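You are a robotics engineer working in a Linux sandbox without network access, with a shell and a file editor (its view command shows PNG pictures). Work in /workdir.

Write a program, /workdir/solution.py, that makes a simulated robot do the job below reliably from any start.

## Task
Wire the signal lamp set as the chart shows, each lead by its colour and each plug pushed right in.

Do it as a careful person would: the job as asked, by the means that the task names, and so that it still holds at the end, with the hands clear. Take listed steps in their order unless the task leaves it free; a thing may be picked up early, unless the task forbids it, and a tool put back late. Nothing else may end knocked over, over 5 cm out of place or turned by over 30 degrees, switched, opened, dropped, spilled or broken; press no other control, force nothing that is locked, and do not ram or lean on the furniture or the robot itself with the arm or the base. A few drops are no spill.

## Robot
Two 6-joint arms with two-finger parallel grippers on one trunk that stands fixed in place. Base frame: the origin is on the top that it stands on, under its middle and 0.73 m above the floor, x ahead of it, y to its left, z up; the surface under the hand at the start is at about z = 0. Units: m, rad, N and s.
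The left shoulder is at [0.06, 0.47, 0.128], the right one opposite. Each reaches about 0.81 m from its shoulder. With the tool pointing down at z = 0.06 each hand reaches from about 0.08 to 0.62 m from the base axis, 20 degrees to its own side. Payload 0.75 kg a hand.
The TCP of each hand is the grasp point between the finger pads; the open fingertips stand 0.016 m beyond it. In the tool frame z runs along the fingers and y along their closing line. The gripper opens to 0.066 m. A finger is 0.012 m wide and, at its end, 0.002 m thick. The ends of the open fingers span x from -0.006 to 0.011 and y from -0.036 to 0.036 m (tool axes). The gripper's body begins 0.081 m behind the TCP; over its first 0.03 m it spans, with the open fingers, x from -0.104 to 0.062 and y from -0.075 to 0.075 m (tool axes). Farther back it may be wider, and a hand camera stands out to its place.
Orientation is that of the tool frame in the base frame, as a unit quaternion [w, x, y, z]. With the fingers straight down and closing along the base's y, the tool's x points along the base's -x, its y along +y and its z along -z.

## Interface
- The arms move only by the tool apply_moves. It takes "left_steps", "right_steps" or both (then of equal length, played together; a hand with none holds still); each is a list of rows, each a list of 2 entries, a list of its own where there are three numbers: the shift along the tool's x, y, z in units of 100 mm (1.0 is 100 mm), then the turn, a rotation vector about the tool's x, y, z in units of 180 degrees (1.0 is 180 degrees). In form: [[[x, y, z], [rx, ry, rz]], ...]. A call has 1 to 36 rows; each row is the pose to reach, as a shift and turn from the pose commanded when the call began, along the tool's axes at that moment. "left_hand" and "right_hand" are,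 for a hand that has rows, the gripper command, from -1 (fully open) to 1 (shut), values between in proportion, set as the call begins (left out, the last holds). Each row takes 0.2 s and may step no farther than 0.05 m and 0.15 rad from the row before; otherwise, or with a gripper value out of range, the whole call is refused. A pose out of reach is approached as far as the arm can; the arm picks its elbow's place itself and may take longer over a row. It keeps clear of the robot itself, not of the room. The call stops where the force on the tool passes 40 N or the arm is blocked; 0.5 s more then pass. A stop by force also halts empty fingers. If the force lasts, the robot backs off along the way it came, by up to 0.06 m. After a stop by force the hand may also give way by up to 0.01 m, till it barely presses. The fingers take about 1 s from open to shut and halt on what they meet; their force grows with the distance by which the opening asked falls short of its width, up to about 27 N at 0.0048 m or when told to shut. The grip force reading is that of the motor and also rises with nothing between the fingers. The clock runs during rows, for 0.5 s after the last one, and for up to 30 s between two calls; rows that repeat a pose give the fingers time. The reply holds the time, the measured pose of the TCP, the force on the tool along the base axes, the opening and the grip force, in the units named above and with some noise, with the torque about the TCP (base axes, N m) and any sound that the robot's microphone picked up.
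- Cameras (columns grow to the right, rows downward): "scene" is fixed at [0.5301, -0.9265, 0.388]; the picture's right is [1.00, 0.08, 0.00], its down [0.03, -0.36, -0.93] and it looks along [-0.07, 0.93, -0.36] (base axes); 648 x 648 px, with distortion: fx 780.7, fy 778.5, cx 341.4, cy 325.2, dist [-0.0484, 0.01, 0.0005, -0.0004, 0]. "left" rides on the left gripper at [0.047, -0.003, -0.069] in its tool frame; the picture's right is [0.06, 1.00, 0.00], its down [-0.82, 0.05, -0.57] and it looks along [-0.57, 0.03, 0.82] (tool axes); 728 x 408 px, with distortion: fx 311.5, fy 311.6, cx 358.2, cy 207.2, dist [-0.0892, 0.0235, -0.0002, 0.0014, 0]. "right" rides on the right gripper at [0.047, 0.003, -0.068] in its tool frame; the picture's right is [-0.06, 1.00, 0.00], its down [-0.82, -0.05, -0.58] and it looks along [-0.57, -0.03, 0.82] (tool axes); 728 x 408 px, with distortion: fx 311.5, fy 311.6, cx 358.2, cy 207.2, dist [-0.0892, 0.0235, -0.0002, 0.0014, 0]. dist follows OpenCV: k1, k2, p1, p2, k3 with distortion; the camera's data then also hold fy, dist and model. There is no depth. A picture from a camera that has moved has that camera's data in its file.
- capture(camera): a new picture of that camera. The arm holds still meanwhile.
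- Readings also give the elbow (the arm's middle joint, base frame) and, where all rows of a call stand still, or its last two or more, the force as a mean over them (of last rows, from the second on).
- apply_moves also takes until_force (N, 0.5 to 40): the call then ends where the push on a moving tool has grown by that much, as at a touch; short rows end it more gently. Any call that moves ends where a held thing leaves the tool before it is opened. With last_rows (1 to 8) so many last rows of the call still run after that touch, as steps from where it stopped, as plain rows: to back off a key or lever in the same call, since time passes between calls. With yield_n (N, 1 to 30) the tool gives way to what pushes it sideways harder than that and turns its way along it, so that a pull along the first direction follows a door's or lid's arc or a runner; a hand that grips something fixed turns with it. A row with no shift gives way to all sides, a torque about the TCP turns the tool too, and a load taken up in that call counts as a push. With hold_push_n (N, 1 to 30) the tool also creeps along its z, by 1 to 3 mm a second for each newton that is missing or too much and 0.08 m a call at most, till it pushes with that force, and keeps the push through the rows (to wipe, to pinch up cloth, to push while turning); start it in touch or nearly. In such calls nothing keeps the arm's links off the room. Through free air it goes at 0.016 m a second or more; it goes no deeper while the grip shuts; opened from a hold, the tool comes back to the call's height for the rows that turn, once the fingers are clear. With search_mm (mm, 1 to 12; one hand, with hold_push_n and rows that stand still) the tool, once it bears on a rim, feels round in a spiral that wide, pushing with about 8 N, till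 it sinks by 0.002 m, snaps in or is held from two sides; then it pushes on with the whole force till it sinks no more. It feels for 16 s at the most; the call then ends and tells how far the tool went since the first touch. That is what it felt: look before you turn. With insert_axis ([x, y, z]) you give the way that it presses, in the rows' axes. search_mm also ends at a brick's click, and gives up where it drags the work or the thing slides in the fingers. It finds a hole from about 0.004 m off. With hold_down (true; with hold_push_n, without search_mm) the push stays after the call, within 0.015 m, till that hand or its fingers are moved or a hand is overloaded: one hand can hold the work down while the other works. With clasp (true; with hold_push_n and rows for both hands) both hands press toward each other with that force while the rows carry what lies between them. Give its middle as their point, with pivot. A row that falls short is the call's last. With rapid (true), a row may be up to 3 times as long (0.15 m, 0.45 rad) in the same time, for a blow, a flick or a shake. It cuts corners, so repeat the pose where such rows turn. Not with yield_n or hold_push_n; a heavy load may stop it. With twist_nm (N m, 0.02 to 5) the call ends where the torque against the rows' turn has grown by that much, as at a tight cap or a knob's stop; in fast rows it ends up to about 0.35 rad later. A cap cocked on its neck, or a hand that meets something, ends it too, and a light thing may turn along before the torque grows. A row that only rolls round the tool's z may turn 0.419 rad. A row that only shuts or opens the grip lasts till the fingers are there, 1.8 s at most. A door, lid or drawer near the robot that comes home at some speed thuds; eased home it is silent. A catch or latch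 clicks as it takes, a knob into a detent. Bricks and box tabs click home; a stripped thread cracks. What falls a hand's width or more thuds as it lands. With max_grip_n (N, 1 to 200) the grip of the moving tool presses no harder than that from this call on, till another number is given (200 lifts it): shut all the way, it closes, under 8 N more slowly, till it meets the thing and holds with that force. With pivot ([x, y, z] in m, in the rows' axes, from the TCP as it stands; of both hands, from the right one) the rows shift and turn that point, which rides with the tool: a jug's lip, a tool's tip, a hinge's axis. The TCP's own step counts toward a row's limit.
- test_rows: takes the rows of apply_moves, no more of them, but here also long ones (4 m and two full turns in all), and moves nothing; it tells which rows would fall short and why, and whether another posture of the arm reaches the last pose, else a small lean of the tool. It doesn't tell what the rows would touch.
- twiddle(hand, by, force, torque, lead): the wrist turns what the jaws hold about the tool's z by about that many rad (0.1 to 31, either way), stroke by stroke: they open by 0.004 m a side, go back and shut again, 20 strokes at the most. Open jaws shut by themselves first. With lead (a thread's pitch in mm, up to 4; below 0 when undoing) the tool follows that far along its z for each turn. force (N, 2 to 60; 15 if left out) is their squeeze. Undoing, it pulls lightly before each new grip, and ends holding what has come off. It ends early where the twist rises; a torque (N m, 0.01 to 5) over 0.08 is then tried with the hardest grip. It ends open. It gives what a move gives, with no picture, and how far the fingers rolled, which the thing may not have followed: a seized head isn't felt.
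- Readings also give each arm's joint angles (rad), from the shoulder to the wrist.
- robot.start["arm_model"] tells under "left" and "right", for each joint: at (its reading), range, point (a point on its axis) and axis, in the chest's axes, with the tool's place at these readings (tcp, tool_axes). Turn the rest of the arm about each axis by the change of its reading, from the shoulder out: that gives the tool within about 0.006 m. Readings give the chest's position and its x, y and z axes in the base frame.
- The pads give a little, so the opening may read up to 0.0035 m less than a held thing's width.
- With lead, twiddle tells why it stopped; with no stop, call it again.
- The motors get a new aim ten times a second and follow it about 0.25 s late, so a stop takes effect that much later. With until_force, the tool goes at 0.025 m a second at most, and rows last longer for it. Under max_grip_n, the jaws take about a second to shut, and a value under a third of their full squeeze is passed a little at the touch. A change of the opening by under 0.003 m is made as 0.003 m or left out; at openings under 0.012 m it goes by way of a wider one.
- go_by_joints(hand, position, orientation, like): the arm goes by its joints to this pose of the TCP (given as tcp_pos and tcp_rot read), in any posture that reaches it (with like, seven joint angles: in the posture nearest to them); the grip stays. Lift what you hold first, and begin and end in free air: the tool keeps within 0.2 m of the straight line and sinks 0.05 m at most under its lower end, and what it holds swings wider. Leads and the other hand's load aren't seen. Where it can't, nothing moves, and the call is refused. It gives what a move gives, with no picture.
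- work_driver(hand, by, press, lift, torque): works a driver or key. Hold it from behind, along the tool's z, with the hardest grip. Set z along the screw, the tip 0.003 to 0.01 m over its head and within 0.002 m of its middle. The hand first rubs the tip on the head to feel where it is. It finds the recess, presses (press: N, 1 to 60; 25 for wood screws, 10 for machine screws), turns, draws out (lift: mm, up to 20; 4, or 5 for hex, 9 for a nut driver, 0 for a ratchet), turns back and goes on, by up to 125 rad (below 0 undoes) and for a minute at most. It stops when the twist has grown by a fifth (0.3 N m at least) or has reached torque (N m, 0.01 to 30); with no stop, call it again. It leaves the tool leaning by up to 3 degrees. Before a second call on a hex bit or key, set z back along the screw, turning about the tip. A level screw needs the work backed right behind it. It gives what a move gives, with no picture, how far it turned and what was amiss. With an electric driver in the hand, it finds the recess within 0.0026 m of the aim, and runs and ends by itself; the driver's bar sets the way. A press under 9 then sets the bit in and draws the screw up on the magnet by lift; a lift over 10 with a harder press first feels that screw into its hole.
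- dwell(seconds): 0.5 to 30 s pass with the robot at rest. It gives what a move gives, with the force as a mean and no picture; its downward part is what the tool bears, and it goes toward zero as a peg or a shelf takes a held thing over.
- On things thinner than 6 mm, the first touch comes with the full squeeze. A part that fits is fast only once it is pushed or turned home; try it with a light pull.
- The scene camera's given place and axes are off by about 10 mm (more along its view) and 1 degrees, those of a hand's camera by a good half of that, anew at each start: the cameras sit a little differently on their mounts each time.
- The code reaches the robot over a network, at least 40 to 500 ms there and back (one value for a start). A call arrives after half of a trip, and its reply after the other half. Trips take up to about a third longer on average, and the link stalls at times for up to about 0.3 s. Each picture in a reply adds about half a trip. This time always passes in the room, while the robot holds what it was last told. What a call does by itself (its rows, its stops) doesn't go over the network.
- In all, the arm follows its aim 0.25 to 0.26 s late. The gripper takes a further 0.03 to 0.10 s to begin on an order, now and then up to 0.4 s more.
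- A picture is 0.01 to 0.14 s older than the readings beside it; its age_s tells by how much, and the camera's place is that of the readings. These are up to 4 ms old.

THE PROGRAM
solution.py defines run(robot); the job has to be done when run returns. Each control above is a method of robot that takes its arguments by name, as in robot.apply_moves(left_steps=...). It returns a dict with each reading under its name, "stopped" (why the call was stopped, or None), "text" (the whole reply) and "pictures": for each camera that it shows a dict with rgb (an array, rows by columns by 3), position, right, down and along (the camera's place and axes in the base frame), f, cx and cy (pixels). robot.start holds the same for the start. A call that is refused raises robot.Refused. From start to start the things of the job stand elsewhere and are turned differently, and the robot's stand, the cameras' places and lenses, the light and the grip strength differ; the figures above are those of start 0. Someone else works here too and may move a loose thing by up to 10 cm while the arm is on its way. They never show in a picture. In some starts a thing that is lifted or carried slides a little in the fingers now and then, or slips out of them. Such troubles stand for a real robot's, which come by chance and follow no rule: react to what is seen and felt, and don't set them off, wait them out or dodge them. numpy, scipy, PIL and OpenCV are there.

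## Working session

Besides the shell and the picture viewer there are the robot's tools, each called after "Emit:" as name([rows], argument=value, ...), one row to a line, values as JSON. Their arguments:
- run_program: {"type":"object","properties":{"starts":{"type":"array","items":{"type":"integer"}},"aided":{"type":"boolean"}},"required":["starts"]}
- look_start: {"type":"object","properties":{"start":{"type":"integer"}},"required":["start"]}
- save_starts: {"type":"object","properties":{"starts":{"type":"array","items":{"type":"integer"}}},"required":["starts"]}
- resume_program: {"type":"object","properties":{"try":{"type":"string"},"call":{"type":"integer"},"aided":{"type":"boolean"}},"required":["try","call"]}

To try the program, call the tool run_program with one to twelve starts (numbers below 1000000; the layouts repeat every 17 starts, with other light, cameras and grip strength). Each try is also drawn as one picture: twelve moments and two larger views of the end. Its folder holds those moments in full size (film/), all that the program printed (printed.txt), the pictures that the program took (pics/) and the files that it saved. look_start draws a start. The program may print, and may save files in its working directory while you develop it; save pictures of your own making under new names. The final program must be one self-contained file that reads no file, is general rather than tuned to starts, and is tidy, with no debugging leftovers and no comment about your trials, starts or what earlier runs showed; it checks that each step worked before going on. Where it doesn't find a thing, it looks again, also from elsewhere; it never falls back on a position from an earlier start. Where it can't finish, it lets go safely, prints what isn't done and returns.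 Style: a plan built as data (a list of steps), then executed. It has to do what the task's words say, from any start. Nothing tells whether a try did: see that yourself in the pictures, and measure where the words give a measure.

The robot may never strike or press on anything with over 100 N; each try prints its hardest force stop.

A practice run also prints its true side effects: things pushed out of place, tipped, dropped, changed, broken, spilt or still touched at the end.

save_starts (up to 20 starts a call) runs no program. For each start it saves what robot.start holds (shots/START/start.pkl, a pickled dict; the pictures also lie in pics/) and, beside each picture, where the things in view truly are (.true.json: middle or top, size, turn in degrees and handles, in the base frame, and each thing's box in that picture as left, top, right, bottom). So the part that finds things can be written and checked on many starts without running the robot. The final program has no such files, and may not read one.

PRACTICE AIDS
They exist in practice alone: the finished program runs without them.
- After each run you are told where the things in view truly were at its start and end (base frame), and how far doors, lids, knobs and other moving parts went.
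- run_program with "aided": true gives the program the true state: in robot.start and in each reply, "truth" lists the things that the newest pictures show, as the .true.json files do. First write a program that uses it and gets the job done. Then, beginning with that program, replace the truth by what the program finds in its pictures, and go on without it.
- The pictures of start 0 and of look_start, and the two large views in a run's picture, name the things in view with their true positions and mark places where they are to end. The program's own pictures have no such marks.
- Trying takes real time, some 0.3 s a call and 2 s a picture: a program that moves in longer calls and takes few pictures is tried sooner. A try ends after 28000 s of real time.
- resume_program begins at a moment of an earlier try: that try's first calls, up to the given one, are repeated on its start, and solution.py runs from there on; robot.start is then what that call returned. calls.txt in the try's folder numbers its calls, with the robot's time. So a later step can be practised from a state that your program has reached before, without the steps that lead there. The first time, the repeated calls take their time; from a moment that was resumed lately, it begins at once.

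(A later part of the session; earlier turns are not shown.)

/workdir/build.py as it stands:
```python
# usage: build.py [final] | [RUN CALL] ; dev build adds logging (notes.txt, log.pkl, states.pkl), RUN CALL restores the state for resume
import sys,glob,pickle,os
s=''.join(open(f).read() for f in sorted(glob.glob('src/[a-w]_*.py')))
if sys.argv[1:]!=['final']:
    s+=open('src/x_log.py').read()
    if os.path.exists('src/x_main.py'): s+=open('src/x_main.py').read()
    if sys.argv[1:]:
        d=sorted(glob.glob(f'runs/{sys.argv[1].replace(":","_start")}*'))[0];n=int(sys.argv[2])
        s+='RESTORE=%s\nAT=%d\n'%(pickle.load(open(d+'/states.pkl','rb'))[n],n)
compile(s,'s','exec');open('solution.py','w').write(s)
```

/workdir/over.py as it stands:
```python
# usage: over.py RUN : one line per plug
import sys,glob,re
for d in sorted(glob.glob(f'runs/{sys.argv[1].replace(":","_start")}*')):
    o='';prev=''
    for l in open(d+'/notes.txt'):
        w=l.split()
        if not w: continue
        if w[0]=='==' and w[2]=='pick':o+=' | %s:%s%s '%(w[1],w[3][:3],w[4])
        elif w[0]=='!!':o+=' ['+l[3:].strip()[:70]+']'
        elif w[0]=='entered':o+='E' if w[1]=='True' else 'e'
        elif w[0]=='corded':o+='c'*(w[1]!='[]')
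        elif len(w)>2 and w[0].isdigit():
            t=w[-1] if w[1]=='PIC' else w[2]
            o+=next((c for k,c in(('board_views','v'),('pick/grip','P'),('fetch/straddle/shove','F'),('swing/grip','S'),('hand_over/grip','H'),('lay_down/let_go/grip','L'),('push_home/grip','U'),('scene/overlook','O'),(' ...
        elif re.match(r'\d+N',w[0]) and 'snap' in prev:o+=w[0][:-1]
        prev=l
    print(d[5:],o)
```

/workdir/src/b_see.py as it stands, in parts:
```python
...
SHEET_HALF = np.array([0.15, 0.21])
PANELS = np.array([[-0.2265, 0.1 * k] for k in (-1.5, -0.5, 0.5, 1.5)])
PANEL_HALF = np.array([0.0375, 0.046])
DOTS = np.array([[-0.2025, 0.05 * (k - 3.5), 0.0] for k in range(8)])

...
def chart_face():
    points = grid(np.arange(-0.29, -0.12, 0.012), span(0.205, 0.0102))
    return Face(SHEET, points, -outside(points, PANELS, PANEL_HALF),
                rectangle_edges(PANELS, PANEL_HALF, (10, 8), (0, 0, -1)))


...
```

```bash
cd /workdir && sed -i 's/\[\[-0.2265, 0.1/[[-0.2195, 0.1/; s/\[\[-0.2025, 0.05/[[-0.1955, 0.05/; s/np.arange(-0.29, -0.12, 0.012)/np.arange(-0.283, -0.113, 0.012)/' src/b_see.py && grep -n "0.2195\|0.1955\|0.283" src/b_see.py && python t_chart.py 045 | sed 's/max.*true [-0-9.]* |//; s/| from truth.*//' | awk '{printf "%s ", $NF; if ($3=="scene") print $1}'; cat src/c_plug.py; python over.py 044
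```

```text
82:PANELS = np.array([[-0.2195, 0.1 * k] for k in (-1.5, -0.5, 0.5, 1.5)])
84:DOTS = np.array([[-0.1955, 0.05 * (k - 3.5), 0.0] for k in range(8)])
129:    points = grid(np.arange(-0.283, -0.113, 0.012), span(0.205, 0.0102))
.+++++++ ++++++++ ++++++++ ..++++++ ...+++++ ++++++++ ++++++++ 045_start137
+++++++. ++++++++ +++++... ++++++++ ++++++++ ......+. ........ 045_start138
+++++++. ++++++++ ++++++.. ++++++++ ++++++++ ++++++++ ++++.... 045_start139
++++++++ ++++++++ ++++++++ ..++++++ ..++++++ ++++++++ ..++++++ 045_start141
++++++++ +++++++. ++++++.. ++++++++ ++++++++ +++++... .XX..... 045_start143
++++++++ ++++++++ ++++++++ ++++++++ .+++++++ ++++++++ ++++++++ 045_start147

# --------------------------------------------------------- seeing the plugs

COLOURS = ("red", "black", "yellow", "blue")
PIN, BODY_END, PLUG_END = 0.017, 0.045, 0.057       # along the plug, from the pin's tip
BODY_MIDDLE = (PIN + BODY_END) / 2
BODY_RADIUS, CORD_RADIUS = 0.006, 0.002
# The eight-sided body, the sleeve, the pin and the cord's start, as rings: place and radius.
PLUG_PARTS = ([(PIN, 0.0054), (0.018, 0.0065), (BODY_END, 0.0065), (0.048, 0.0043)],
              [(0.048, 0.0035), (PLUG_END, 0.0027)],
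              [(0.0, 0.0005), (0.0018, 0.002), (PIN, 0.002)],
              [(PLUG_END, 0.0024), (0.065, 0.003)])


class Plug:
    """A plug's pose: the middle of its body and the way its pin points."""

    def __init__(self, middle, axis, score=0.0):
        self.middle, self.axis, self.score = np.asarray(middle, float), unit(axis), score

    def at(self, from_tip):
        return self.middle + (BODY_MIDDLE - from_tip) * self.axis

    def moved(self, frame):
        return Plug(carry(frame, self.middle), frame[:3, :3] @ self.axis, self.score)

    def from_tip(self, point):
        return BODY_MIDDLE - (point - self.middle) @ self.axis

    def frame(self, across):
        x = unit(np.cross(across, self.axis))
        return pose(self.middle, np.column_stack([x, np.cross(self.axis, x), self.axis]))

    @property
    def angle(self):
        """Of a plug in tool axes: the degrees from the fingers' line to the pin, toward the camera."""
        return np.degrees(np.arctan2(self.axis[0], self.axis[2]))

    @property
    def depth(self):
        """Of a plug in tool axes: how far its axis lies from the pads' middle, toward the camera."""
        return (self.middle - PAD) @ np.cross([0, 1, 0], self.axis)


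def gripped(from_tip, angle, deeper=0.0):
    """A plug in tool axes, held so far from its tip and at that angle to the fingers."""
    axis = turn([0, np.radians(angle), 0]) @ UP
    return Plug(PAD + (from_tip - BODY_MIDDLE) * axis + deeper * np.cross([0, 1, 0], axis), axis)


def holding(plug, across, held):
    """The tool pose that holds a plug in this way, the fingers closing along a given line."""
    return plug.frame(across) @ inverse(held.frame([0, 1, 0]))


def likeness(rgb, colour, ease=1.0):
    """How much each pixel looks like a lead of this colour, from 0 to 1; with more ease, paler ones count."""
    r, g, b = np.moveaxis(rgb, -1, 0)
    if colour == "red":
        return ramp(ease * (r - g - np.abs(g - b)) / (r + g + 20), 0.08, 0.25)
    if colour == "blue":
        return ramp(ease * (b - r) / (b + r + 20), 0.18, 0.34)
    if colour == "yellow":
        return ramp(ease * (g - b - 0.9 * np.abs(r - g)) / (g + b + 20), 0.2, 0.36)
    return ramp(-rgb.max(axis=-1) / ease, -112, -80)


TINTS = {"red": (0.8, -1.2, 0), "blue": (-1, 0, 1), "yellow": (0, 0.6, -1.2), "black": (-0.4, -0.4, -0.2)}


def plug_probes():
    """Places in and round a plug's picture: from the tip, sideways, and the part each belongs to."""
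    parts = [grid(np.linspace(PIN + 0.002, BODY_END - 0.001, 8), [-0.0046, -0.002, 0.002, 0.0046]),
             grid(np.linspace(0.049, 0.061, 4), [0.0]),
             grid(np.linspace(PIN + 0.002, BODY_END, 6), [-0.0085, 0.0085]),
             grid([0.004, 0.009], [-0.004, 0.0, 0.004]),
             grid([0.052, 0.056], [-0.006, 0.006]),
             grid([0.004, 0.007, 0.01, 0.013], [0.0])]
    return np.vstack(parts), np.repeat(np.arange(len(parts)), [len(part) for part in parts])


PLUG_PROBES = plug_probes()


def match_plugs(view, like, middles, axes):
    """For each candidate pose of a plug, how well its colour and its bright pin bear it out (1 at best)."""
    places, part = PLUG_PROBES
    members = np.eye(6)[part]
    shine = ramp(cv2.morphologyEx(blur(view.rgb.min(axis=2), 1.0), cv2.MORPH_TOPHAT, disc(7)), 8, 25)
    image = np.dstack([like * view.clear, shine * view.clear, view.clear])
    scores = []
    for i in range(0, len(middles), 4000):
        middle, axis = middles[i:i + 4000, None], axes[i:i + 4000, None]
        side = unit(np.cross(middle - view.frame[:3, 3], axis))
        points = middle + (BODY_MIDDLE - places[:, :1]) * axis + places[:, 1:] * side
        alike, bright, weight = np.moveaxis(sample(image, view.project(points)), -1, 0)
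        values = np.where(part == 5, bright, alike) + (1 - weight) * np.where(part < 2, 0.4, 0.15)
        scores.append(values @ members / members.sum(axis=0) @ [0.63, 0.2, -0.5, -0.3, -0.25, 0.17])
    return np.concatenate(scores)


def corners_of(rings):
    """The corners of an eight-sided body in a plug's frame."""
    angles = np.radians(np.arange(22.5, 360, 45))
    return np.array([[r * np.cos(a), r * np.sin(a), BODY_MIDDLE - at] for at, r in rings for a in angles])


def silhouette(view, frame):
    """Points on a plug's outline in its own frame, points a little farther round, and which are the pin's."""
    hulls = []
    for corners in map(corners_of, PLUG_PARTS):
        pixels = view.project(carry(frame, corners)).astype(np.float32)
        order = cv2.convexHull(pixels, returnPoints=False).ravel()
        hulls.append((corners[order], pixels[order]))
    rows = []
    for part, (corners, pixels) in enumerate(hulls[:3]):
        others = [hull[1] for hull in hulls if hull[1] is not pixels]
        for i in range(len(corners)):
            step, seen_step = corners[i] - corners[i - 1], pixels[i] - pixels[i - 1]
            count = int(np.sqrt(np.linalg.norm(seen_step)) + 0.3) * (np.linalg.norm(seen_step) > 2)
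            for share in (np.arange(count) + 0.5) / max(count, 1):
                pixel = (pixels[i - 1] + share * seen_step).tolist()
                if all(cv2.pointPolygonTest(other, pixel, True) < -1 for other in others):
                    rows.append((corners[i - 1] + share * step, corners[i], part == 2))
    return map(np.array, zip(*rows))


def fit_plug(view, colour, frame, spread, reaches=(5, 3, 2, 2)):
    """Fits a plug to the picture's edges, from a guess of its frame that is good to the spread."""
    soft = blur(view.rgb, 0.7)
    change = np.zeros(6)
    for some in (reaches[:2], reaches[2:]):
        points, onward, on_pin = silhouette(view, frame @ nudge(change))

        def outline(change):
            placed = frame @ nudge(change)
            pixels = view.project(carry(placed, points))
            return pixels, sideways(pixels, view.project(carry(placed, onward)))

        def field(probes):
            rgb = sample(soft, probes)
            mirrored = np.linalg.norm(rgb - rgb[:, -1:], axis=2)
            return np.where(on_pin[:, None], 0.6 * mirrored, rgb @ TINTS[colour])

        change, seen, fits = fit_outline(field, view.clear, outline, np.zeros(6), spread, some, 12, change)
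    return Plug([0, 0, 0], UP, np.sum(seen & fits) / max(np.sum(seen), 12)).moved(frame @ nudge(change))


def ridges(view, like, height, radii):
    """Level poses, in all headings, along the middle of what is alike and about so thick."""
    thickness = cv2.distanceTransform((like * view.clear > 0.5).astype(np.uint8), cv2.DIST_L2, 5)
    pixels = np.argwhere((thickness > 1.3) & (thickness > 0.85 * ndimage.maximum_filter(thickness, 7)))[:, ::-1]
    places = view.at_height(pixels, height) if len(pixels) else np.zeros((0, 3))
    pixel = carry(inverse(view.frame), places)[:, 2] / view.focal[0]
    radius = thickness[pixels[:, 1], pixels[:, 0]] * pixel * (pixel < 0.0022)
    places = np.unique(np.round(places[(radius > radii[0]) & (radius < radii[1])] / 0.002), axis=0) * 0.002
    ways = np.array([turn(angle * UP)[0] for angle in np.radians(np.arange(0, 360, 10))])
    return np.repeat(places, len(ways), axis=0), np.tile(ways, (len(places), 1))


def match_cords(view, like, middles, axes):
    """For each candidate pose of a short piece of cord, how well its colour bears it out (1 at best)."""
    probes = grid(span(0.016, 0.004), [-0.006, 0, 0.006])
    points = middles[:, None] + probes[:, :1] * axes[:, None] + probes[:, 1:] * np.cross(UP, axes)[:, None]
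    return sample(like * view.clear, view.project(points)) @ np.tile([-1, 1, -1], 9) / 9


def likenesses(view, colour):
    """Pictures of the likeness to a colour at several eases, which allow for shade and glare."""
    eases = (0.62, 0.8, 1, 1.43) if colour == "black" else (1, 1.7)
    return [likeness(blur(view.rgb, 0.7), colour, ease) for ease in eases]


def candidates(view, colour, height, radii, match):
    """Level poses of a thing of a colour, and their scores."""
    found = [([UP], [UP], [0.0])]
    for like in likenesses(view, colour):
        middles, axes = ridges(view, like, height, radii)
        if len(middles):
            found.append((middles, axes, match(view, like, middles, axes)))
    return map(np.concatenate, zip(*found))


def find_cords(view, colour, height):
    """Short straight pieces of a cord of a colour, as if they lay at a height."""
    middles, axes, scores = candidates(view, colour, height, (0.0008, 0.0036), match_cords)
    found = []
    while scores.max() > 0.7:
        found.append(Plug(middles[scores.argmax()], axes[scores.argmax()], scores.max()))
        scores[np.linalg.norm(middles - found[-1].middle, axis=1) < 0.02] = -1
    return found


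def fit_lying(view, colour, middle, axis, score):
    plug = fit_plug(view, colour, Plug(middle, axis).frame(UP), [0.004, 0.002, 0.004, 0.05, 0.15, 0.1])
    plug.score = min(score, plug.score + 0.25)
    return plug


def find_plugs(view, colour, height, least=0.55):
    """The plugs of a colour that lie about level at a height."""
    middles, axes, scores = candidates(view, colour, height, (0.0038, 0.011), match_plugs)
    found = []
    while len(found) < 4 and scores.max() > least:
        middle, axis, score = middles[scores.argmax()], axes[scores.argmax()], scores.max()
        scores[np.linalg.norm(middles - middle, axis=1) < 0.011] = -1
        scores[(np.linalg.norm(np.cross(middles - middle, axis), axis=1) < 0.008)
               & (np.abs((middles - middle) @ axis) < 0.025)] = -1
        plug = fit_lying(view, colour, middle, axis, score)
        if plug.score > least:
            found.append(plug)
    return found


def find_again(view, colour, plug):
    """A lying plug from closer by, either way round, or None if it isn't about where it was seen."""
    turns = span(0.35, 0.0875)
    changes = grid(span(0.021, 0.0015), span(0.021, 0.0015), np.r_[turns, turns + np.pi])
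    middles, axes = plug.middle + changes * LEVEL, Rotation.from_rotvec(changes * UP).apply(unit(plug.axis * LEVEL))
    scores = np.max([match_plugs(view, like, middles, axes) for like in likenesses(view, colour)], axis=0)
    plug = fit_lying(view, colour, middles[scores.argmax()], axes[scores.argmax()], scores.max())
    return plug if plug.score > 0.55 else None


def find_held(view, colour, expected):
    """The plug between the fingers, seen in tool axes; it may have slid or turned since it was."""
    def surprise(plug):
        return (4 * abs(plug.from_tip(PAD) - expected.from_tip(PAD)) + 0.003 * abs(plug.angle - expected.angle)
                + 10 * abs(plug.depth - expected.depth))

    first = expected.frame([0, 1, 0])
    slips = grid(span(0.0045, 0.0015), span(0.016, 0.001), span(0.72, 0.06))
    frames = np.array([nudge([*(first[:3, :3] @ [x, 0, z]), 0, angle, 0], PAD) @ first for x, z, angle in slips])
    points, onward, on_pin = silhouette(view, first)
    pixels, farther = (view.project(each @ frames[:, :3, :3].transpose(0, 2, 1) + frames[:, None, :3, 3])
                       for each in (points, onward))
    image = np.dstack([blur(view.rgb, 1.0), view.clear])
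    inner, outer = (sample(image, pixels + away * sideways(pixels, farther)) for away in (-2.5, 2.5))
    steps, shown = (inner - outer)[..., :3], inner[..., 3] * outer[..., 3]
    contrast = np.where(on_pin, 0.6 * np.linalg.norm(steps, axis=2), steps @ TINTS[colour])
    scores = np.mean(shown * ramp(contrast, 5, 40) + 0.5 * (1 - shown), axis=1) - np.abs(slips) @ [5, 2, 0.1]
    guesses = [first]
    for _ in range(6):
        guesses.append(frames[scores.argmax()])
        scores[np.abs(pixels - pixels[scores.argmax()]).max(axis=(1, 2)) < 5] = -9
    fits = [fit_plug(view, colour, guess, [0.003, 0.001, 0.003, 0.02, 0.07, 0.1], (4, 3, 2, 2)) for guess in guesses]
    best = max(fits, key=lambda plug: plug.score - surprise(plug))
    unmoved = fit_plug(view, colour, first, [1e-4, 2e-4, 1e-4, 0.005, 0.002, 0.1], (3, 2, 2))
    return best if best.score > max(0.5, min(expected.score, unmoved.score + 0.1)) else expected


def stands(view, colour, socket):
    """Whether a plug may stand in a socket: its colour is not plainly missing there."""
    side = unit(np.cross(socket - view.frame[:3, 3], UP))
    probes = grid(span(0.004, 0.001), np.arange(0.006, 0.028, 0.002))
    pixels = view.project(socket + (probes[:, :1] + span(0.004, 0.002)[:, None, None]) * side + probes[:, 1:] * UP)
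    unlike = view.clear * (1 - np.max(likenesses(view, colour)[:3], axis=0))
    return sample(unlike, pixels).mean(axis=1).min() < 0.75


def cord_across_pin(view, colour, frame, socket, ring_colour):
    """Whether a cord of a colour crosses the pin of a plug in this frame, where it could be trapped.

    A cord that looks much thinner than the pin lies well beyond it.
    """
    ring = carry(Plug(socket + BODY_MIDDLE * UP, -UP).frame([0, 1, 0]), corners_of([(-0.001, RING), (0.002, RING)]))
    body, pin, near = (carry(frame, corners_of(rings)) for rings in (*PLUG_PARTS[::2], [(0.004, RING), (PIN, RING)]))
    cord = cv2.morphologyEx(likeness(blur(view.rgb, 0.7), colour).round(), cv2.MORPH_OPEN, disc(2))
    cord *= view.clear * (1 - view.covered(body, 2))
    pixel = carry(inverse(view.frame), pin)[:, 2].mean() / view.focal[0]
    radii = pixel * cv2.distanceTransform(cord.astype(np.uint8), cv2.DIST_L2, 5)
    beside = radii * view.covered(near, 10) * (1 - view.covered(pin, 3))
    if colour == ring_colour:
        beside *= 1 - view.covered(ring, 3)
    sides = np.hsplit(beside, [int(view.project(pin)[:, 0].mean())])
    return (np.sum(cord * view.covered(pin, 4)) > 10 and min(map(np.count_nonzero, sides)) > 25
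            and beside.max() > 0.72 * CORD_RADIUS)


def hide_plug(view, plug):
    view.hide(carry(plug.frame([0.6, 0.64, 0.48]), grid([-0.007, 0.007], [-0.007, 0.007], [-0.026, 0.015])))
044_start131  | 25:red3 vPSSE11 | 80:red6 vPHE20 | 132:bla2 vPHE11 | 176:bla1 vvPHE13 | 229:yel4 vPSE20 | 282:yel7 vPSE13 | 325:blu0 vPSE20 | 377:blu5 vPHeE23v
044_start132  | 22:red3 vPSScE11 | 82:red6 vPHE17 | 132:bla2 vPHE11 | 177:bla1 vPHE11 | 222:yel4 vPSE | 280:yel7 vPSE20 | 333:blu0 vPSE17 | 386:blu5 vPHE13v
044_start134  | 22:red3 vPSE13 | 67:red6 vPHE17 | 117:bla2 vPHE17 | 168:bla1 vPHE20 | 219:yel4 vPScE11 | 269:yel7 vPSE17 | 317:blu0 vPSE13 | 367:blu5 vPSE13v
044_start135  | 22:red3 vPSE13 | 66:red6 vPHE11 | 110:bla2 vPHE23 | 164:bla1 vvvPHE13 | 212:yel4 vPSE27 | 270:yel7 vPSeE17 | 330:blu0 vPSE13 | 382:blu5 vPHE20v
044_start136  | 22:red3 vPSE13 | 67:red6 vPHE13 | 111:bla2 vPHE23 | 166:bla1 vvvPHE13 | 218:yel4 vPScE11 | 268:yel7 vPSE24 | 321:blu0 vPSE25 | 376:blu5 vPSE17v
044_start137  | 19:red3 vPScE13 | 70:red6 vPHE20 | 120:bla2 vPHE17 | 173:bla1 vPHE17 | 224:yel4 vPSeE23 | 289:yel7 vPSE17 | 339:blu0 vPSE13 | 385:blu5 vPHE17v
044_start138  [the chart could not be read] [the chart could not be read] | 95:red3 vPSScE17 | 162:red6 vPHE13 | 211:bla2 vPHE17 | 266:bla1 vPHE17 | 318:yel4 vPSSeeE11 | 393:yel7 vPSE11 | 435:blu0 vPSE11 | 479:blu5 vPHE17v
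044_start141  | 19:red3 vPScE11 | 68:red6 vPHE11 | 112:bla2 vPHE13 | 158:bla1 vPHE20 | 211:yel4 vPSE24 | 269:yel7 vPSSE20 | 330:blu0 vPSE20 | 385:blu5 vPHcccccecE11v
044_start142  | 19:red3 vPSSE20 | 83:red6 vPHE17 | 134:bla2 vPHE13 | 184:bla1 vPHE13 | 234:yel4 vPScE17 | 293:yel7 vPSSE17 | 353:blu0 vPSE11 | 396:blu5 vPHE17v
044_start143  [the chart could not be read] [the chart could not be read] [the chart could not be read]
044_start144  | 24:red3 vPSE20 | 77:red6 vPHeE20 | 141:bla2 vPHE20 | 196:bla1 vvvPHE20 | 252:yel4 vPScE20 | 309:yel7 vPL | 327:yel7 vPSE23 | 379:blu0 vPSE20 | 432:blu5 vPHE17v
044_start146  | 19:red3 vPScE25 | 79:red6 vPHE [the plug did not snap home]R20 | 158:bla2 vPHE25 | 216:bla1 vPHE17 | 267:yel4 vPSE9 | 310:yel7 vPSE13 | 354:blu0 vPSE [the plug did not snap home]R27 | 438:blu5 vPHE17v
```

```bash
cd /workdir && cat mkset.py show.py; python mkset.py 044 && python show.py "last and socket==5"
```

```text
# collects all hover/enter pictures into entries.pkl
from dev import *
import re
out=[]
for r in sys.argv[1:]:
  for d in sorted(glob.glob(f'runs/{r}*')):
    L=pickle.load(open(d+'/log.pkl','rb'))
    T=re.sub(r'\n   ',' | ',open(d+'/notes.txt').read())
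    for l in T.split('\n'):
        m=re.match(r'== \d+ (?:plug_in|push_home) (\w+) (\d)',l)
        if m:s=int(m[2]);c=m[1]
        if 'PIC' in l and ('enter' in l or 'hover' in l) and 'scene' not in l:
            i=int(l.split()[2]);e=L[i];e.update(run=d[6:8]+':'+d[14:],i=i,socket=s,colour=c,kind='enter' if '/enter' in l else 'low' if 'corded' in l else 'high',line=l,truth=None);out.append(e)
pickle.dump(out,open('entries.pkl','wb'));print(len(out))
# show.py "python condition on e" [size cols]
from dev import *
E=pickle.load(open('entries.pkl','rb'))
def tile(e,S=195,mm=.075):
    rgb=cv2.imdecode(e['pic']['rgb'],1);v=View(dict(e['pic'],rgb=rgb),e['tool']@e['mount']);p=carry(e['set'],SOCKETS[e['socket']])+.01*UP;c=v.project(p);z=carry(inverse(v.frame),p)[2];s=int(mm*311/z)
    im=cv2.resize(cv2.getRectSubPix(cv2.copyMakeBorder(rgb,1,1,1,1,0),(s,s),tuple(map(float,c+1))),(S,S),interpolation=cv2.INTER_AREA);cv2.putText(im,'%s s%d #%d'%(e['run'],e['socket'],e['i']),(3,S-5),0,.5,(0,255,0),2);return im
if __name__=='__main__':
    for k,e in enumerate(E):
        e['last']=k+1==len(E) or (E[k+1]['run'],E[k+1]['socket'])!=(e['run'],e['socket']);e['first']=(E[k-1]['run'],E[k-1]['socket'])!=(e['run'],e['socket'])
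    ims=[tile(e,int(sys.argv[2]) if sys.argv[2:] else 195) for e in E if eval(sys.argv[1],dict(e))];print(len(ims));sheet(ims,cols=int(sys.argv[3]) if sys.argv[3:] else 8)
304
11
```

View /workdir/v/a.png

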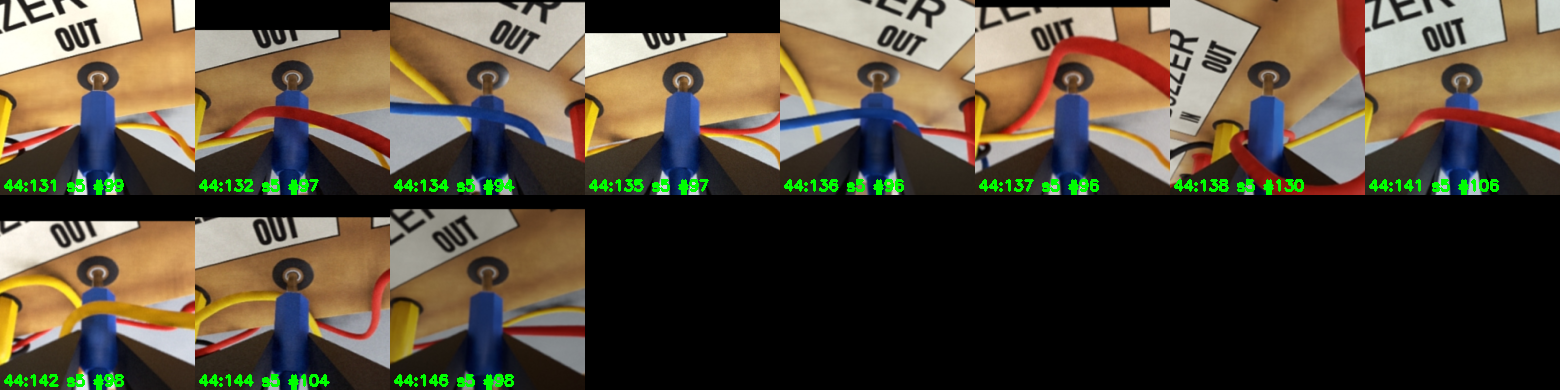

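```bash
cd /workdir && python build.py final && wc solution.py && awk 'length>120{print FILENAME": "FNR}' solution.py; python -m pyflakes solution.py 2>&1 | head; grep -n "print(\|open(\|pickle\|truth" solution.py; python - <<'E'
import ast,re
s=open('/workdir/solution.py').read();t=ast.parse(s)
names=set()
for n in ast.walk(t):
    if isinstance(n,(ast.FunctionDef,ast.ClassDef)):names.add(n.name)
for n in t.body:
    if isinstance(n,ast.Assign):
        for x in ast.walk(n.targets[0]):
            if isinstance(x,ast.Name):names.add(x.id)
print([n for n in names if len(re.findall(r'\b'+n+r'\b',s))<2])
print([(n,n%17) for n in [17*3001+2,17*7013+7,17*11117+3,17*15013+4,17*19009+9,17*23003+11,17*27011+14,17*31013+15,17*35023+5,17*41011+8,17*47017+0,17*53003+13]])
E
cp -r src snap/src046
```

```text
 1843 10928 91837 solution.py
python3.13: No module named pyflakes
1823:            print(f"Trying to {step.aim}: {trouble}")
1835:        print(f"NOT DONE: {step.aim}")
1843:    print("All plugs are in and have snapped home." if done else "NOT DONE: the set is not fully wired")
['run']
[(51019, 2), (119228, 7), (188992, 3), (255225, 4), (323162, 9), (391062, 11), (459201, 14), (527236, 15), (595396, 5), (697195, 8), (799289, 0), (901064, 13)]
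```

Emit:
run_program(starts=[51019,119228,188992,255225,323162,391062,459201,527236,595396,697195,799289,901064])

```text
start 51019: the program ran to its end; ended at 975 s after 473 calls; force stops 0; side effects: none; picture: runs/046_start51019/film.png
truly, at the start (base frame, m): red lead middle [0.436, -0.154, 0.012]; red plug middle [0.554, -0.168, 0.015], turned 97.0 degrees; red plug middle [0.547, -0.113, 0.015], turned 96.0 degrees; yellow lead middle [0.384, 0.485, 0.012]; yellow plug middle [0.501, 0.47, 0.015], turned 96.0 degrees; yellow plug middle [0.495, 0.525, 0.015], turned 96.0 degrees; blue lead middle [0.473, -0.26, 0.012]; blue plug middle [0.591, -0.275, 0.015], turned 96.0 degrees; blue plug middle [0.585, -0.219, 0.015], turned 96.0 degrees; black lead middle [0.372, 0.373, 0.012]; black plug middle [0.489, 0.358, 0.015], turned 96.0 degrees; black plug middle [0.483, 0.413, 0.015], turned 96.0 degrees; wiring chart middle [0.156, 0.149, 0.133], turned 92.0 degrees; signal lamp set middle [0.398, 0.109, 0.049], turned 96.0 degrees; signal project board middle [0.482, 0.118, 0.005], turned 96.0 degrees
truly, at the end (base frame, m): red lead middle [0.458, 0.134, 0.06]; red plug middle [0.432, 0.237, 0.049], turned 1.0 degrees; red plug middle [0.449, 0.09, 0.049], turned 42.0 degrees; yellow lead middle [0.469, 0.191, 0.057]; yellow plug middle [0.444, 0.14, 0.049], turned -133.0 degrees; yellow plug middle [0.426, 0.285, 0.049], turned -27.0 degrees; blue lead middle [0.458, 0.06, 0.072]; blue plug middle [0.438, 0.187, 0.049], turned -58.0 degrees; blue plug middle [0.467, -0.055, 0.049], turned -21.0 degrees; black lead middle [0.443, 0.073, 0.082]; black plug middle [0.455, 0.042, 0.049], turned 168.0 degrees; black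 plug middle [0.461, -0.007, 0.049], turned 156.0 degrees; signal lamp set middle [0.397, 0.109, 0.049], turned 97.0 degrees; signal project board middle [0.482, 0.118, 0.005], turned 96.0 degrees; wiring chart middle [0.156, 0.149, 0.133], turned 92.0 degrees
All plugs are in and have snapped home.

start 119228: the program ran to its end; ended at 841 s after 431 calls; force stops 0; side effects: none; picture: runs/046_start119228/film.png
truly, at the start (base frame, m): red lead middle [0.477, -0.214, 0.012]; red plug middle [0.595, -0.222, 0.015], turned 100.0 degrees; red plug middle [0.585, -0.167, 0.015], turned 100.0 degrees; yellow lead middle [0.388, 0.42, 0.012]; yellow plug middle [0.506, 0.412, 0.015], turned 100.0 degrees; yellow plug middle [0.497, 0.467, 0.015], turned 100.0 degrees; blue lead middle [0.52, -0.318, 0.012]; blue plug middle [0.638, -0.327, 0.015], turned 100.0 degrees; blue plug middle [0.628, -0.272, 0.015], turned 100.0 degrees; black lead middle [0.382, 0.307, 0.012]; black plug middle [0.5, 0.299, 0.015], turned 100.0 degrees; black plug middle [0.491, 0.354, 0.015], turned 100.0 degrees; wiring chart middle [0.164, 0.09, 0.133], turned 102.0 degrees; signal lamp set middle [0.423, 0.046, 0.049], turned 100.0 degrees; signal project board middle [0.507, 0.06, 0.005], turned 100.0 degrees
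truly, at the end (base frame, m): red lead middle [0.474, 0.079, 0.062]; red plug middle [0.452, 0.175, 0.049], turned 19.0 degrees; red plug middle [0.477, 0.029, 0.049], turned -4.0 degrees; yellow lead middle [0.492, 0.141, 0.06]; yellow plug middle [0.468, 0.079, 0.049], turned -131.0 degrees; yellow plug middle [0.443, 0.223, 0.049], turned -4.0 degrees; blue lead middle [0.482, 0.007, 0.072]; blue plug middle [0.46, 0.126, 0.049], turned -98.0 degrees; blue plug middle [0.501, -0.114, 0.049], turned -22.0 degrees; black lead middle [0.472, 0.013, 0.081]; black plug middle [0.485, -0.018, 0.049], turned 170.0 degrees; black plug middle [0.493, -0.067, 0.049], turned 167.0 degrees; signal lamp set middle [0.423, 0.046, 0.049], turned 100.0 degrees; signal project board middle [0.507, 0.06, 0.005], turned 100.0 degrees; wiring chart middle [0.164, 0.09, 0.133], turned 102.0 degrees
All plugs are in and have snapped home.

start 188992: the program ran to its end; ended at 883 s after 426 calls; force stops 0; side effects: none; picture: runs/046_start188992/film.png
truly, at the start (base frame, m): red lead middle [0.482, -0.221, 0.012]; red plug middle [0.6, -0.233, 0.015], turned 98.0 degrees; red plug middle [0.592, -0.177, 0.015], turned 98.0 degrees; yellow lead middle [0.411, 0.415, 0.012]; yellow plug middle [0.529, 0.404, 0.015], turned 98.0 degrees; yellow plug middle [0.521, 0.459, 0.015], turned 98.0 degrees; blue lead middle [0.522, -0.327, 0.012]; blue plug middle [0.64, -0.338, 0.015], turned 98.0 degrees; blue plug middle [0.632, -0.283, 0.015], turned 98.0 degrees; black lead middle [0.402, 0.303, 0.012]; black plug middle [0.52, 0.291, 0.015], turned 98.0 degrees; black plug middle [0.512, 0.346, 0.015], turned 98.0 degrees; wiring chart middle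 [0.17, 0.117, 0.133], turned 91.0 degrees; signal lamp set middle [0.436, 0.04, 0.049], turned 98.0 degrees; signal project board middle [0.52, 0.052, 0.005], turned 98.0 degrees
truly, at the end (base frame, m): red lead middle [0.489, 0.07, 0.06]; red plug middle [0.468, 0.169, 0.049], turned 25.0 degrees; red plug middle [0.489, 0.022, 0.049], turned -5.0 degrees; yellow lead middle [0.509, 0.128, 0.057]; yellow plug middle [0.482, 0.072, 0.049], turned -132.0 degrees; yellow plug middle [0.461, 0.216, 0.049], turned -4.0 degrees; blue lead middle [0.512, -0.002, 0.058]; blue plug middle [0.475, 0.119, 0.049], turned -59.0 degrees; blue plug middle [0.51, -0.123, 0.049], turned -22.0 degrees; black lead middle [0.482, 0.004, 0.083]; black plug middle [0.496, -0.026, 0.049], turned 169.0 degrees; black plug middle [0.503, -0.075, 0.049], turned 154.0 degrees; wiring chart middle [0.17, 0.117, 0.133], turned 91.0 degrees; signal lamp set middle [0.436, 0.04, 0.049], turned 98.0 degrees; signal project board middle [0.52, 0.052, 0.005], turned 98.0 degrees
All plugs are in and have snapped home.

start 255225: the program ran to its end; ended at 884 s after 466 calls; force stops 0; side effects: none; picture: runs/046_start255225/film.png
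truly, at the start (base frame, m): red lead middle [0.428, -0.241, 0.012]; red plug middle [0.543, -0.269, 0.015], turned 90.0 degrees; red plug middle [0.543, -0.213, 0.015], turned 90.0 degrees; yellow lead middle [0.446, 0.399, 0.012]; yellow plug middle [0.561, 0.371, 0.015], turned 90.0 degrees; yellow plug middle [0.561, 0.427, 0.015], turned 90.0 degrees; blue lead middle [0.453, -0.351, 0.012]; blue plug middle [0.568, -0.379, 0.015], turned 90.0 degrees; blue plug middle [0.568, -0.323, 0.015], turned 90.0 degrees; black lead middle [0.422, 0.289, 0.012]; black plug middle [0.536, 0.261, 0.015], turned 90.0 degrees; black plug middle [0.536, 0.317, 0.015], turned 90.0 degrees; wiring chart middle [0.161, 0.072, 0.133], turned 88.0 degrees; signal lamp set middle [0.419, 0.024, 0.049], turned 90.0 degrees; signal project board middle [0.504, 0.024, 0.005], turned 90.0 degrees
truly, at the end (base frame, m): red lead middle [0.459, 0.06, 0.065]; red plug middle [0.468, 0.147, 0.049], turned -123.0 degrees; red plug middle [0.468, -0.001, 0.049], turned -17.0 degrees; yellow lead middle [0.495, 0.102, 0.06]; yellow plug middle [0.468, 0.049, 0.049], turned -141.0 degrees; yellow plug middle [0.468, 0.195, 0.049], turned -35.0 degrees; blue lead middle [0.476, -0.027, 0.077]; blue plug middle [0.468, 0.097, 0.049], turned -111.0 degrees; blue plug middle [0.468, -0.147, 0.049], turned -28.0 degrees; black lead middle [0.459, -0.018, 0.081]; black plug middle [0.468, -0.049, 0.049], turned 158.0 degrees; black plug middle [0.468, -0.099, 0.049], turned 109.0 degrees; signal lamp set middle [0.418, 0.024, 0.049], turned 90.0 degrees; wiring chart middle [0.161, 0.072, 0.133], turned 88.0 degrees
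All plugs are in and have snapped home.

start 323162: the program ran to its end; ended at 914 s after 428 calls; force stops 0; side effects: none; picture: runs/046_start323162/film.png
truly, at the start (base frame, m): red lead middle [0.436, -0.248, 0.012]; red plug middle [0.551, -0.276, 0.015], turned 90.0 degrees; red plug middle [0.551, -0.22, 0.015], turned 90.0 degrees; yellow lead middle [0.455, 0.392, 0.012]; yellow plug middle [0.57, 0.364, 0.015], turned 90.0 degrees; yellow plug middle [0.57, 0.42, 0.015], turned 90.0 degrees; blue lead middle [0.461, -0.358, 0.012]; blue plug middle [0.576, -0.386, 0.015], turned 90.0 degrees; blue plug middle [0.576, -0.33, 0.015], turned 90.0 degrees; black lead middle [0.43, 0.282, 0.012]; black plug middle [0.545, 0.254, 0.015], turned 90.0 degrees; black plug middle [0.545, 0.31, 0.015], turned 90.0 degrees; wiring chart middle [0.168, -0.083, 0.133], turned 91.0 degrees; signal lamp set middle [0.427, 0.017, 0.049], turned 90.0 degrees; signal project board middle [0.512, 0.017, 0.005], turned 90.0 degrees
truly, at the end (base frame, m): red lead middle [0.472, 0.038, 0.063]; red plug middle [0.476, 0.14, 0.049], turned 7.0 degrees; red plug middle [0.476, -0.008, 0.049], turned -24.0 degrees; yellow lead middle [0.505, 0.098, 0.061]; yellow plug middle [0.476, 0.042, 0.049], turned -139.0 degrees; yellow plug middle [0.476, 0.188, 0.049], turned -32.0 degrees; blue lead middle [0.478, -0.032, 0.075]; blue plug middle [0.476, 0.09, 0.049], turned -65.0 degrees; blue plug middle [0.477, -0.154, 0.049], turned -31.0 degrees; black lead middle [0.468, -0.022, 0.081]; black plug middle [0.476, -0.056, 0.049], turned 162.0 degrees; black plug middle [0.477, -0.106, 0.049], turned 108.0 degrees; wiring chart middle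 [0.168, -0.083, 0.133], turned 91.0 degrees
All plugs are in and have snapped home.

start 391062: the program ran to its end; ended at 935 s after 470 calls; force stops 0; side effects: none; picture: runs/046_start391062/film.png
truly, at the start (base frame, m): red lead middle [0.43, -0.221, 0.012]; red plug middle [0.54, -0.262, 0.015], turned 83.0 degrees; red plug middle [0.547, -0.206, 0.015], turned 83.0 degrees; yellow lead middle [0.523, 0.413, 0.012]; yellow plug middle [0.634, 0.372, 0.015], turned 83.0 degrees; yellow plug middle [0.641, 0.427, 0.015], turned 83.0 degrees; blue lead middle [0.441, -0.333, 0.012]; blue plug middle [0.553, -0.374, 0.015], turned 83.0 degrees; blue plug middle [0.559, -0.318, 0.015], turned 83.0 degrees; black lead middle [0.486, 0.306, 0.012]; black plug middle [0.597, 0.265, 0.015], turned 83.0 degrees; black plug middle [0.603, 0.321, 0.015], turned 83.0 degrees; wiring chart middle [0.207, -0.028, 0.133], turned 82.0 degrees; signal lamp set middle [0.452, 0.043, 0.049], turned 83.0 degrees; signal project board middle [0.536, 0.034, 0.005], turned 83.0 degrees
truly, at the end (base frame, m): red lead middle [0.496, 0.072, 0.064]; red plug middle [0.514, 0.16, 0.049], turned -131.0 degrees; red plug middle [0.498, 0.013, 0.049], turned -29.0 degrees; yellow lead middle [0.528, 0.115, 0.061]; yellow plug middle [0.503, 0.063, 0.049], turned -122.0 degrees; yellow plug middle [0.52, 0.208, 0.049], turned -88.0 degrees; blue lead middle [0.511, -0.012, 0.056]; blue plug middle [0.508, 0.111, 0.049], turned -114.0 degrees; blue plug middle [0.481, -0.132, 0.049], turned -37.0 degrees; black lead middle [0.486, -0.002, 0.08]; black plug middle [0.492, -0.034, 0.049], turned 154.0 degrees; black plug middle [0.487, -0.084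, 0.049], turned 99.0 degrees; signal lamp set middle [0.451, 0.044, 0.049], turned 84.0 degrees
All plugs are in and have snapped home.

start 459201: the program ran to its end; ended at 993 s after 451 calls; force stops 0; side effects: none; picture: runs/046_start459201/film.png
truly, at the start (base frame, m): red lead middle [0.427, -0.287, 0.012]; red plug middle [0.54, -0.321, 0.015], turned 87.0 degrees; red plug middle [0.543, -0.265, 0.015], turned 87.0 degrees; yellow lead middle [0.48, 0.351, 0.012]; yellow plug middle [0.594, 0.317, 0.015], turned 87.0 degrees; yellow plug middle [0.597, 0.373, 0.015], turned 87.0 degrees; blue lead middle [0.445, -0.398, 0.012]; blue plug middle [0.559, -0.432, 0.015], turned 87.0 degrees; blue plug middle [0.562, -0.376, 0.015], turned 87.0 degrees; black lead middle [0.45, 0.242, 0.012]; black plug middle [0.563, 0.208, 0.015], turned 87.0 degrees; black plug middle [0.566, 0.264, 0.015], turned 87.0 degrees; wiring chart middle [0.189, -0.049, 0.133], turned 89.0 degrees; signal lamp set middle [0.432, -0.022, 0.049], turned 87.0 degrees; signal project board middle [0.517, -0.027, 0.005], turned 87.0 degrees
truly, at the end (base frame, m): red lead middle [0.504, 0.045, 0.053]; red plug middle [0.488, 0.098, 0.049], turned -108.0 degrees; red plug middle [0.481, -0.05, 0.049], turned -22.0 degrees; yellow lead middle [0.514, 0.057, 0.06]; yellow plug middle [0.483, 0.0, 0.049], turned -145.0 degrees; yellow plug middle [0.491, 0.146, 0.049], turned -38.0 degrees; blue lead middle [0.484, -0.066, 0.075]; blue plug middle [0.486, 0.048, 0.049], turned -112.0 degrees; blue plug middle [0.473, -0.196, 0.049], turned -33.0 degrees; black lead middle [0.483, -0.062, 0.084]; black plug middle [0.478, -0.098, 0.049],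 turned 144.0 degrees; black plug middle [0.475, -0.148, 0.049], turned 155.0 degrees; signal lamp set middle [0.432, -0.022, 0.049], turned 87.0 degrees
All plugs are in and have snapped home.

start 527236: the program ran to its end; ended at 927 s after 420 calls; force stops 0; side effects: none; picture: runs/046_start527236/film.png
truly, at the start (base frame, m): red lead middle [0.417, -0.329, 0.012]; red plug middle [0.531, -0.359, 0.015], turned 89.0 degrees; red plug middle [0.532, -0.304, 0.015], turned 89.0 degrees; yellow lead middle [0.453, 0.311, 0.012]; yellow plug middle [0.567, 0.28, 0.015], turned 89.0 degrees; yellow plug middle [0.568, 0.336, 0.015], turned 89.0 degrees; blue lead middle [0.438, -0.439, 0.012]; blue plug middle [0.553, -0.47, 0.015], turned 89.0 degrees; blue plug middle [0.554, -0.414, 0.015], turned 89.0 degrees; black lead middle [0.425, 0.201, 0.012]; black plug middle [0.539, 0.17, 0.015], turned 89.0 degrees; black plug middle [0.541, 0.226, 0.015], turned 89.0 degrees; wiring chart middle [0.17, 0.049, 0.133], turned 91.0 degrees; signal lamp set middle [0.415, -0.063, 0.049], turned 89.0 degrees; signal project board middle [0.5, -0.066, 0.005], turned 89.0 degrees
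truly, at the end (base frame, m): red lead middle [0.459, -0.028, 0.063]; red plug middle [0.468, 0.058, 0.049], turned -133.0 degrees; red plug middle [0.464, -0.09, 0.049], turned -5.0 degrees; yellow lead middle [0.494, 0.016, 0.061]; yellow plug middle [0.465, -0.04, 0.049], turned -140.0 degrees; yellow plug middle [0.469, 0.106, 0.049], turned -35.0 degrees; blue lead middle [0.48, -0.103, 0.069]; blue plug middle [0.466, 0.008, 0.049], turned 120.0 degrees; blue plug middle [0.46, -0.236, 0.049], turned -24.0 degrees; black lead middle [0.45, -0.109, 0.079]; black plug middle [0.463, -0.138, 0.049], turned 171.0 degrees; black plug middle [0.461, -0.188, 0.049], turned 102.0 degrees; signal lamp set middle [0.414, -0.064, 0.049], turned 89.0 degrees; signal project board middle [0.499, -0.066, 0.005], turned 89.0 degrees
All plugs are in and have snapped home.

start 595396: the program ran to its end; ended at 973 s after 484 calls; force stops 0; side effects: none; picture: runs/046_start595396/film.png
truly, at the start (base frame, m): red lead middle [0.506, -0.294, 0.012]; red plug middle [0.624, -0.304, 0.015], turned 99.0 degrees; red plug middle [0.615, -0.249, 0.015], turned 98.0 degrees; yellow lead middle [0.431, 0.342, 0.012]; yellow plug middle [0.549, 0.332, 0.015], turned 99.0 degrees; yellow plug middle [0.54, 0.387, 0.015], turned 98.0 degrees; blue lead middle [0.547, -0.399, 0.012]; blue plug middle [0.665, -0.409, 0.015], turned 99.0 degrees; blue plug middle [0.656, -0.354, 0.015], turned 98.0 degrees; black lead middle [0.422, 0.23, 0.012]; black plug middle [0.54, 0.219, 0.015], turned 99.0 degrees; black plug middle [0.532, 0.274, 0.015], turned 98.0 degrees; wiring chart middle [0.211, -0.088, 0.133], turned 89.0 degrees; signal lamp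 set middle [0.458, -0.033, 0.049], turned 99.0 degrees; signal project board middle [0.542, -0.02, 0.005], turned 99.0 degrees
truly, at the end (base frame, m): red lead middle [0.492, 0.005, 0.065]; red plug middle [0.489, 0.096, 0.049], turned -91.0 degrees; red plug middle [0.511, -0.05, 0.049], turned -7.0 degrees; yellow lead middle [0.516, 0.057, 0.061]; yellow plug middle [0.503, -0.001, 0.049], turned -109.0 degrees; yellow plug middle [0.482, 0.144, 0.049], turned -68.0 degrees; blue lead middle [0.523, -0.065, 0.067]; blue plug middle [0.496, 0.047, 0.049], turned -100.0 degrees; blue plug middle [0.533, -0.194, 0.049], turned -23.0 degrees; black lead middle [0.505, -0.066, 0.082]; black plug middle [0.518, -0.098, 0.049], turned 172.0 degrees; black plug middle [0.525, -0.147, 0.049], turned 113.0 degrees; wiring chart middle [0.211, -0.088, 0.133], turned 89.0 degrees; signal lamp set middle [0.458, -0.033, 0.049], turned 99.0 degrees
All plugs are in and have snapped home.

start 697195: the program ran to its end; ended at 944 s after 428 calls; force stops 0; side effects: none; picture: runs/046_start697195/film.png
truly, at the start (base frame, m): red lead middle [0.375, -0.273, 0.012]; red plug middle [0.481, -0.324, 0.015], turned 78.0 degrees; red plug middle [0.493, -0.269, 0.015], turned 78.0 degrees; yellow lead middle [0.527, 0.349, 0.012]; yellow plug middle [0.634, 0.298, 0.015], turned 78.0 degrees; yellow plug middle [0.645, 0.353, 0.015], turned 78.0 degrees; blue lead middle [0.376, -0.385, 0.012]; blue plug middle [0.483, -0.437, 0.015], turned 78.0 degrees; blue plug middle [0.494, -0.382, 0.015], turned 78.0 degrees; black lead middle [0.48, 0.247, 0.012]; black plug middle [0.586, 0.196, 0.015], turned 78.0 degrees; black plug middle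 [0.598, 0.25, 0.015], turned 78.0 degrees; signal lamp set middle [0.421, -0.012, 0.049], turned 78.0 degrees; wiring chart middle [0.178, 0.059, 0.133], turned 79.0 degrees; signal project board middle [0.504, -0.029, 0.005], turned 78.0 degrees
truly, at the end (base frame, m): red lead middle [0.454, 0.057, 0.068]; red plug middle [0.496, 0.098, 0.049], turned 179.0 degrees; red plug middle [0.465, -0.047, 0.049], turned -34.0 degrees; yellow lead middle [0.517, 0.057, 0.062]; yellow plug middle [0.475, 0.002, 0.049], turned -153.0 degrees; yellow plug middle [0.506, 0.145, 0.049], turned -39.0 degrees; blue lead middle [0.464, -0.067, 0.072]; blue plug middle [0.485, 0.049, 0.049], turned -130.0 degrees; blue plug middle [0.434, -0.189, 0.049], turned -36.0 degrees; black lead middle [0.463, -0.067, 0.071]; black plug middle [0.455, -0.093, 0.049], turned 155.0 degrees; black plug middle [0.445, -0.142, 0.049], turned 147.0 degrees
All plugs are in and have snapped home.

start 799289: the program ran to its end; ended at 1004 s after 472 calls; force stops 0; side effects: none; picture: runs/046_start799289/film.png
truly, at the start (base frame, m): red lead middle [0.368, -0.309, 0.012]; red plug middle [0.477, -0.355, 0.015], turned 81.0 degrees; red plug middle [0.486, -0.3, 0.015], turned 81.0 degrees; yellow lead middle [0.492, 0.32, 0.012]; yellow plug middle [0.601, 0.273, 0.015], turned 81.0 degrees; yellow plug middle [0.61, 0.329, 0.015], turned 81.0 degrees; blue lead middle [0.375, -0.421, 0.012]; blue plug middle [0.484, -0.468, 0.015], turned 81.0 degrees; blue plug middle [0.493, -0.412, 0.015], turned 81.0 degrees; black lead middle [0.449, 0.215, 0.012]; black plug middle [0.558, 0.169, 0.015], turned 81.0 degrees; black plug middle [0.567, 0.224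, 0.015], turned 81.0 degrees; wiring chart middle [0.16, -0.028, 0.133], turned 81.0 degrees; signal lamp set middle [0.403, -0.046, 0.049], turned 81.0 degrees; signal project board middle [0.487, -0.06, 0.005], turned 81.0 degrees
truly, at the end (base frame, m): red lead middle [0.481, 0.01, 0.054]; red plug middle [0.472, 0.067, 0.049], turned -131.0 degrees; red plug middle [0.448, -0.079, 0.049], turned -37.0 degrees; yellow lead middle [0.499, 0.036, 0.056]; yellow plug middle [0.456, -0.029, 0.049], turned -150.0 degrees; yellow plug middle [0.48, 0.115, 0.049], turned 42.0 degrees; blue lead middle [0.454, -0.084, 0.068]; blue plug middle [0.463, 0.018, 0.049], turned 112.0 degrees; blue plug middle [0.424, -0.223, 0.049], turned -33.0 degrees; black lead middle [0.452, -0.104, 0.069]; black plug middle [0.44, -0.126, 0.049], turned 158.0 degrees; black plug middle [0.432, -0.176, 0.049], turned -11.0 degrees; signal lamp set middle [0.402, -0.046, 0.049], turned 81.0 degrees; signal project board middle [0.486, -0.06, 0.005], turned 81.0 degrees
All plugs are in and have snapped home.

start 901064: the program ran to its end; ended at 957 s after 463 calls; force stops 0; side effects: none; picture: runs/046_start901064/film.png
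truly, at the start (base frame, m): red lead middle [0.474, -0.243, 0.012]; red plug middle [0.59, -0.261, 0.015], turned 95.0 degrees; red plug middle [0.586, -0.205, 0.015], turned 95.0 degrees; yellow lead middle [0.438, 0.396, 0.012]; yellow plug middle [0.555, 0.378, 0.015], turned 95.0 degrees; yellow plug middle [0.55, 0.434, 0.015], turned 95.0 degrees; blue lead middle [0.508, -0.35, 0.012]; blue plug middle [0.625, -0.368, 0.015], turned 95.0 degrees; blue plug middle [0.62, -0.313, 0.015], turned 95.0 degrees; black lead middle [0.423, 0.285, 0.012]; black plug middle [0.54, 0.267, 0.015], turned 95.0 degrees; black plug middle [0.535, 0.322, 0.015], turned 95.0 degrees; wiring chart middle [0.173, -0.033, 0.133], turned 98.0 degrees; signal lamp set middle [0.442, 0.02, 0.049], turned 95.0 degrees; signal project board middle [0.527, 0.028, 0.005], turned 95.0 degrees
truly, at the end (base frame, m): red lead middle [0.492, 0.047, 0.062]; red plug middle [0.481, 0.147, 0.049], turned 13.0 degrees; red plug middle [0.494, 0.0, 0.049], turned -12.0 degrees; yellow lead middle [0.515, 0.112, 0.062]; yellow plug middle [0.489, 0.049, 0.049], turned -134.0 degrees; yellow plug middle [0.477, 0.195, 0.049], turned -18.0 degrees; blue lead middle [0.493, -0.01, 0.099]; blue plug middle [0.485, 0.097, 0.049], turned -104.0 degrees; blue plug middle [0.507, -0.146, 0.049], turned -27.0 degrees; black lead middle [0.486, -0.017, 0.081]; black plug middle [0.498, -0.048, 0.049], turned 165.0 degrees; black plug middle [0.502, -0.098, 0.049], turned 112.0 degrees; signal lamp set middle [0.442, 0.02, 0.049], turned 95.0 degrees
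All plugs are in and have snapped home.
```

```bash
cd /workdir && cp solution.py snap/final046.py && ls runs/046_start51019/film
```

```text
00_0s.png
01_70s.png
02_109s.png
03_182s.png
04_264s.png
05_363s.png
06_510s.png
07_601s.png
08_710s.png
09_794s.png
10_864s.png
11_975s.png
```

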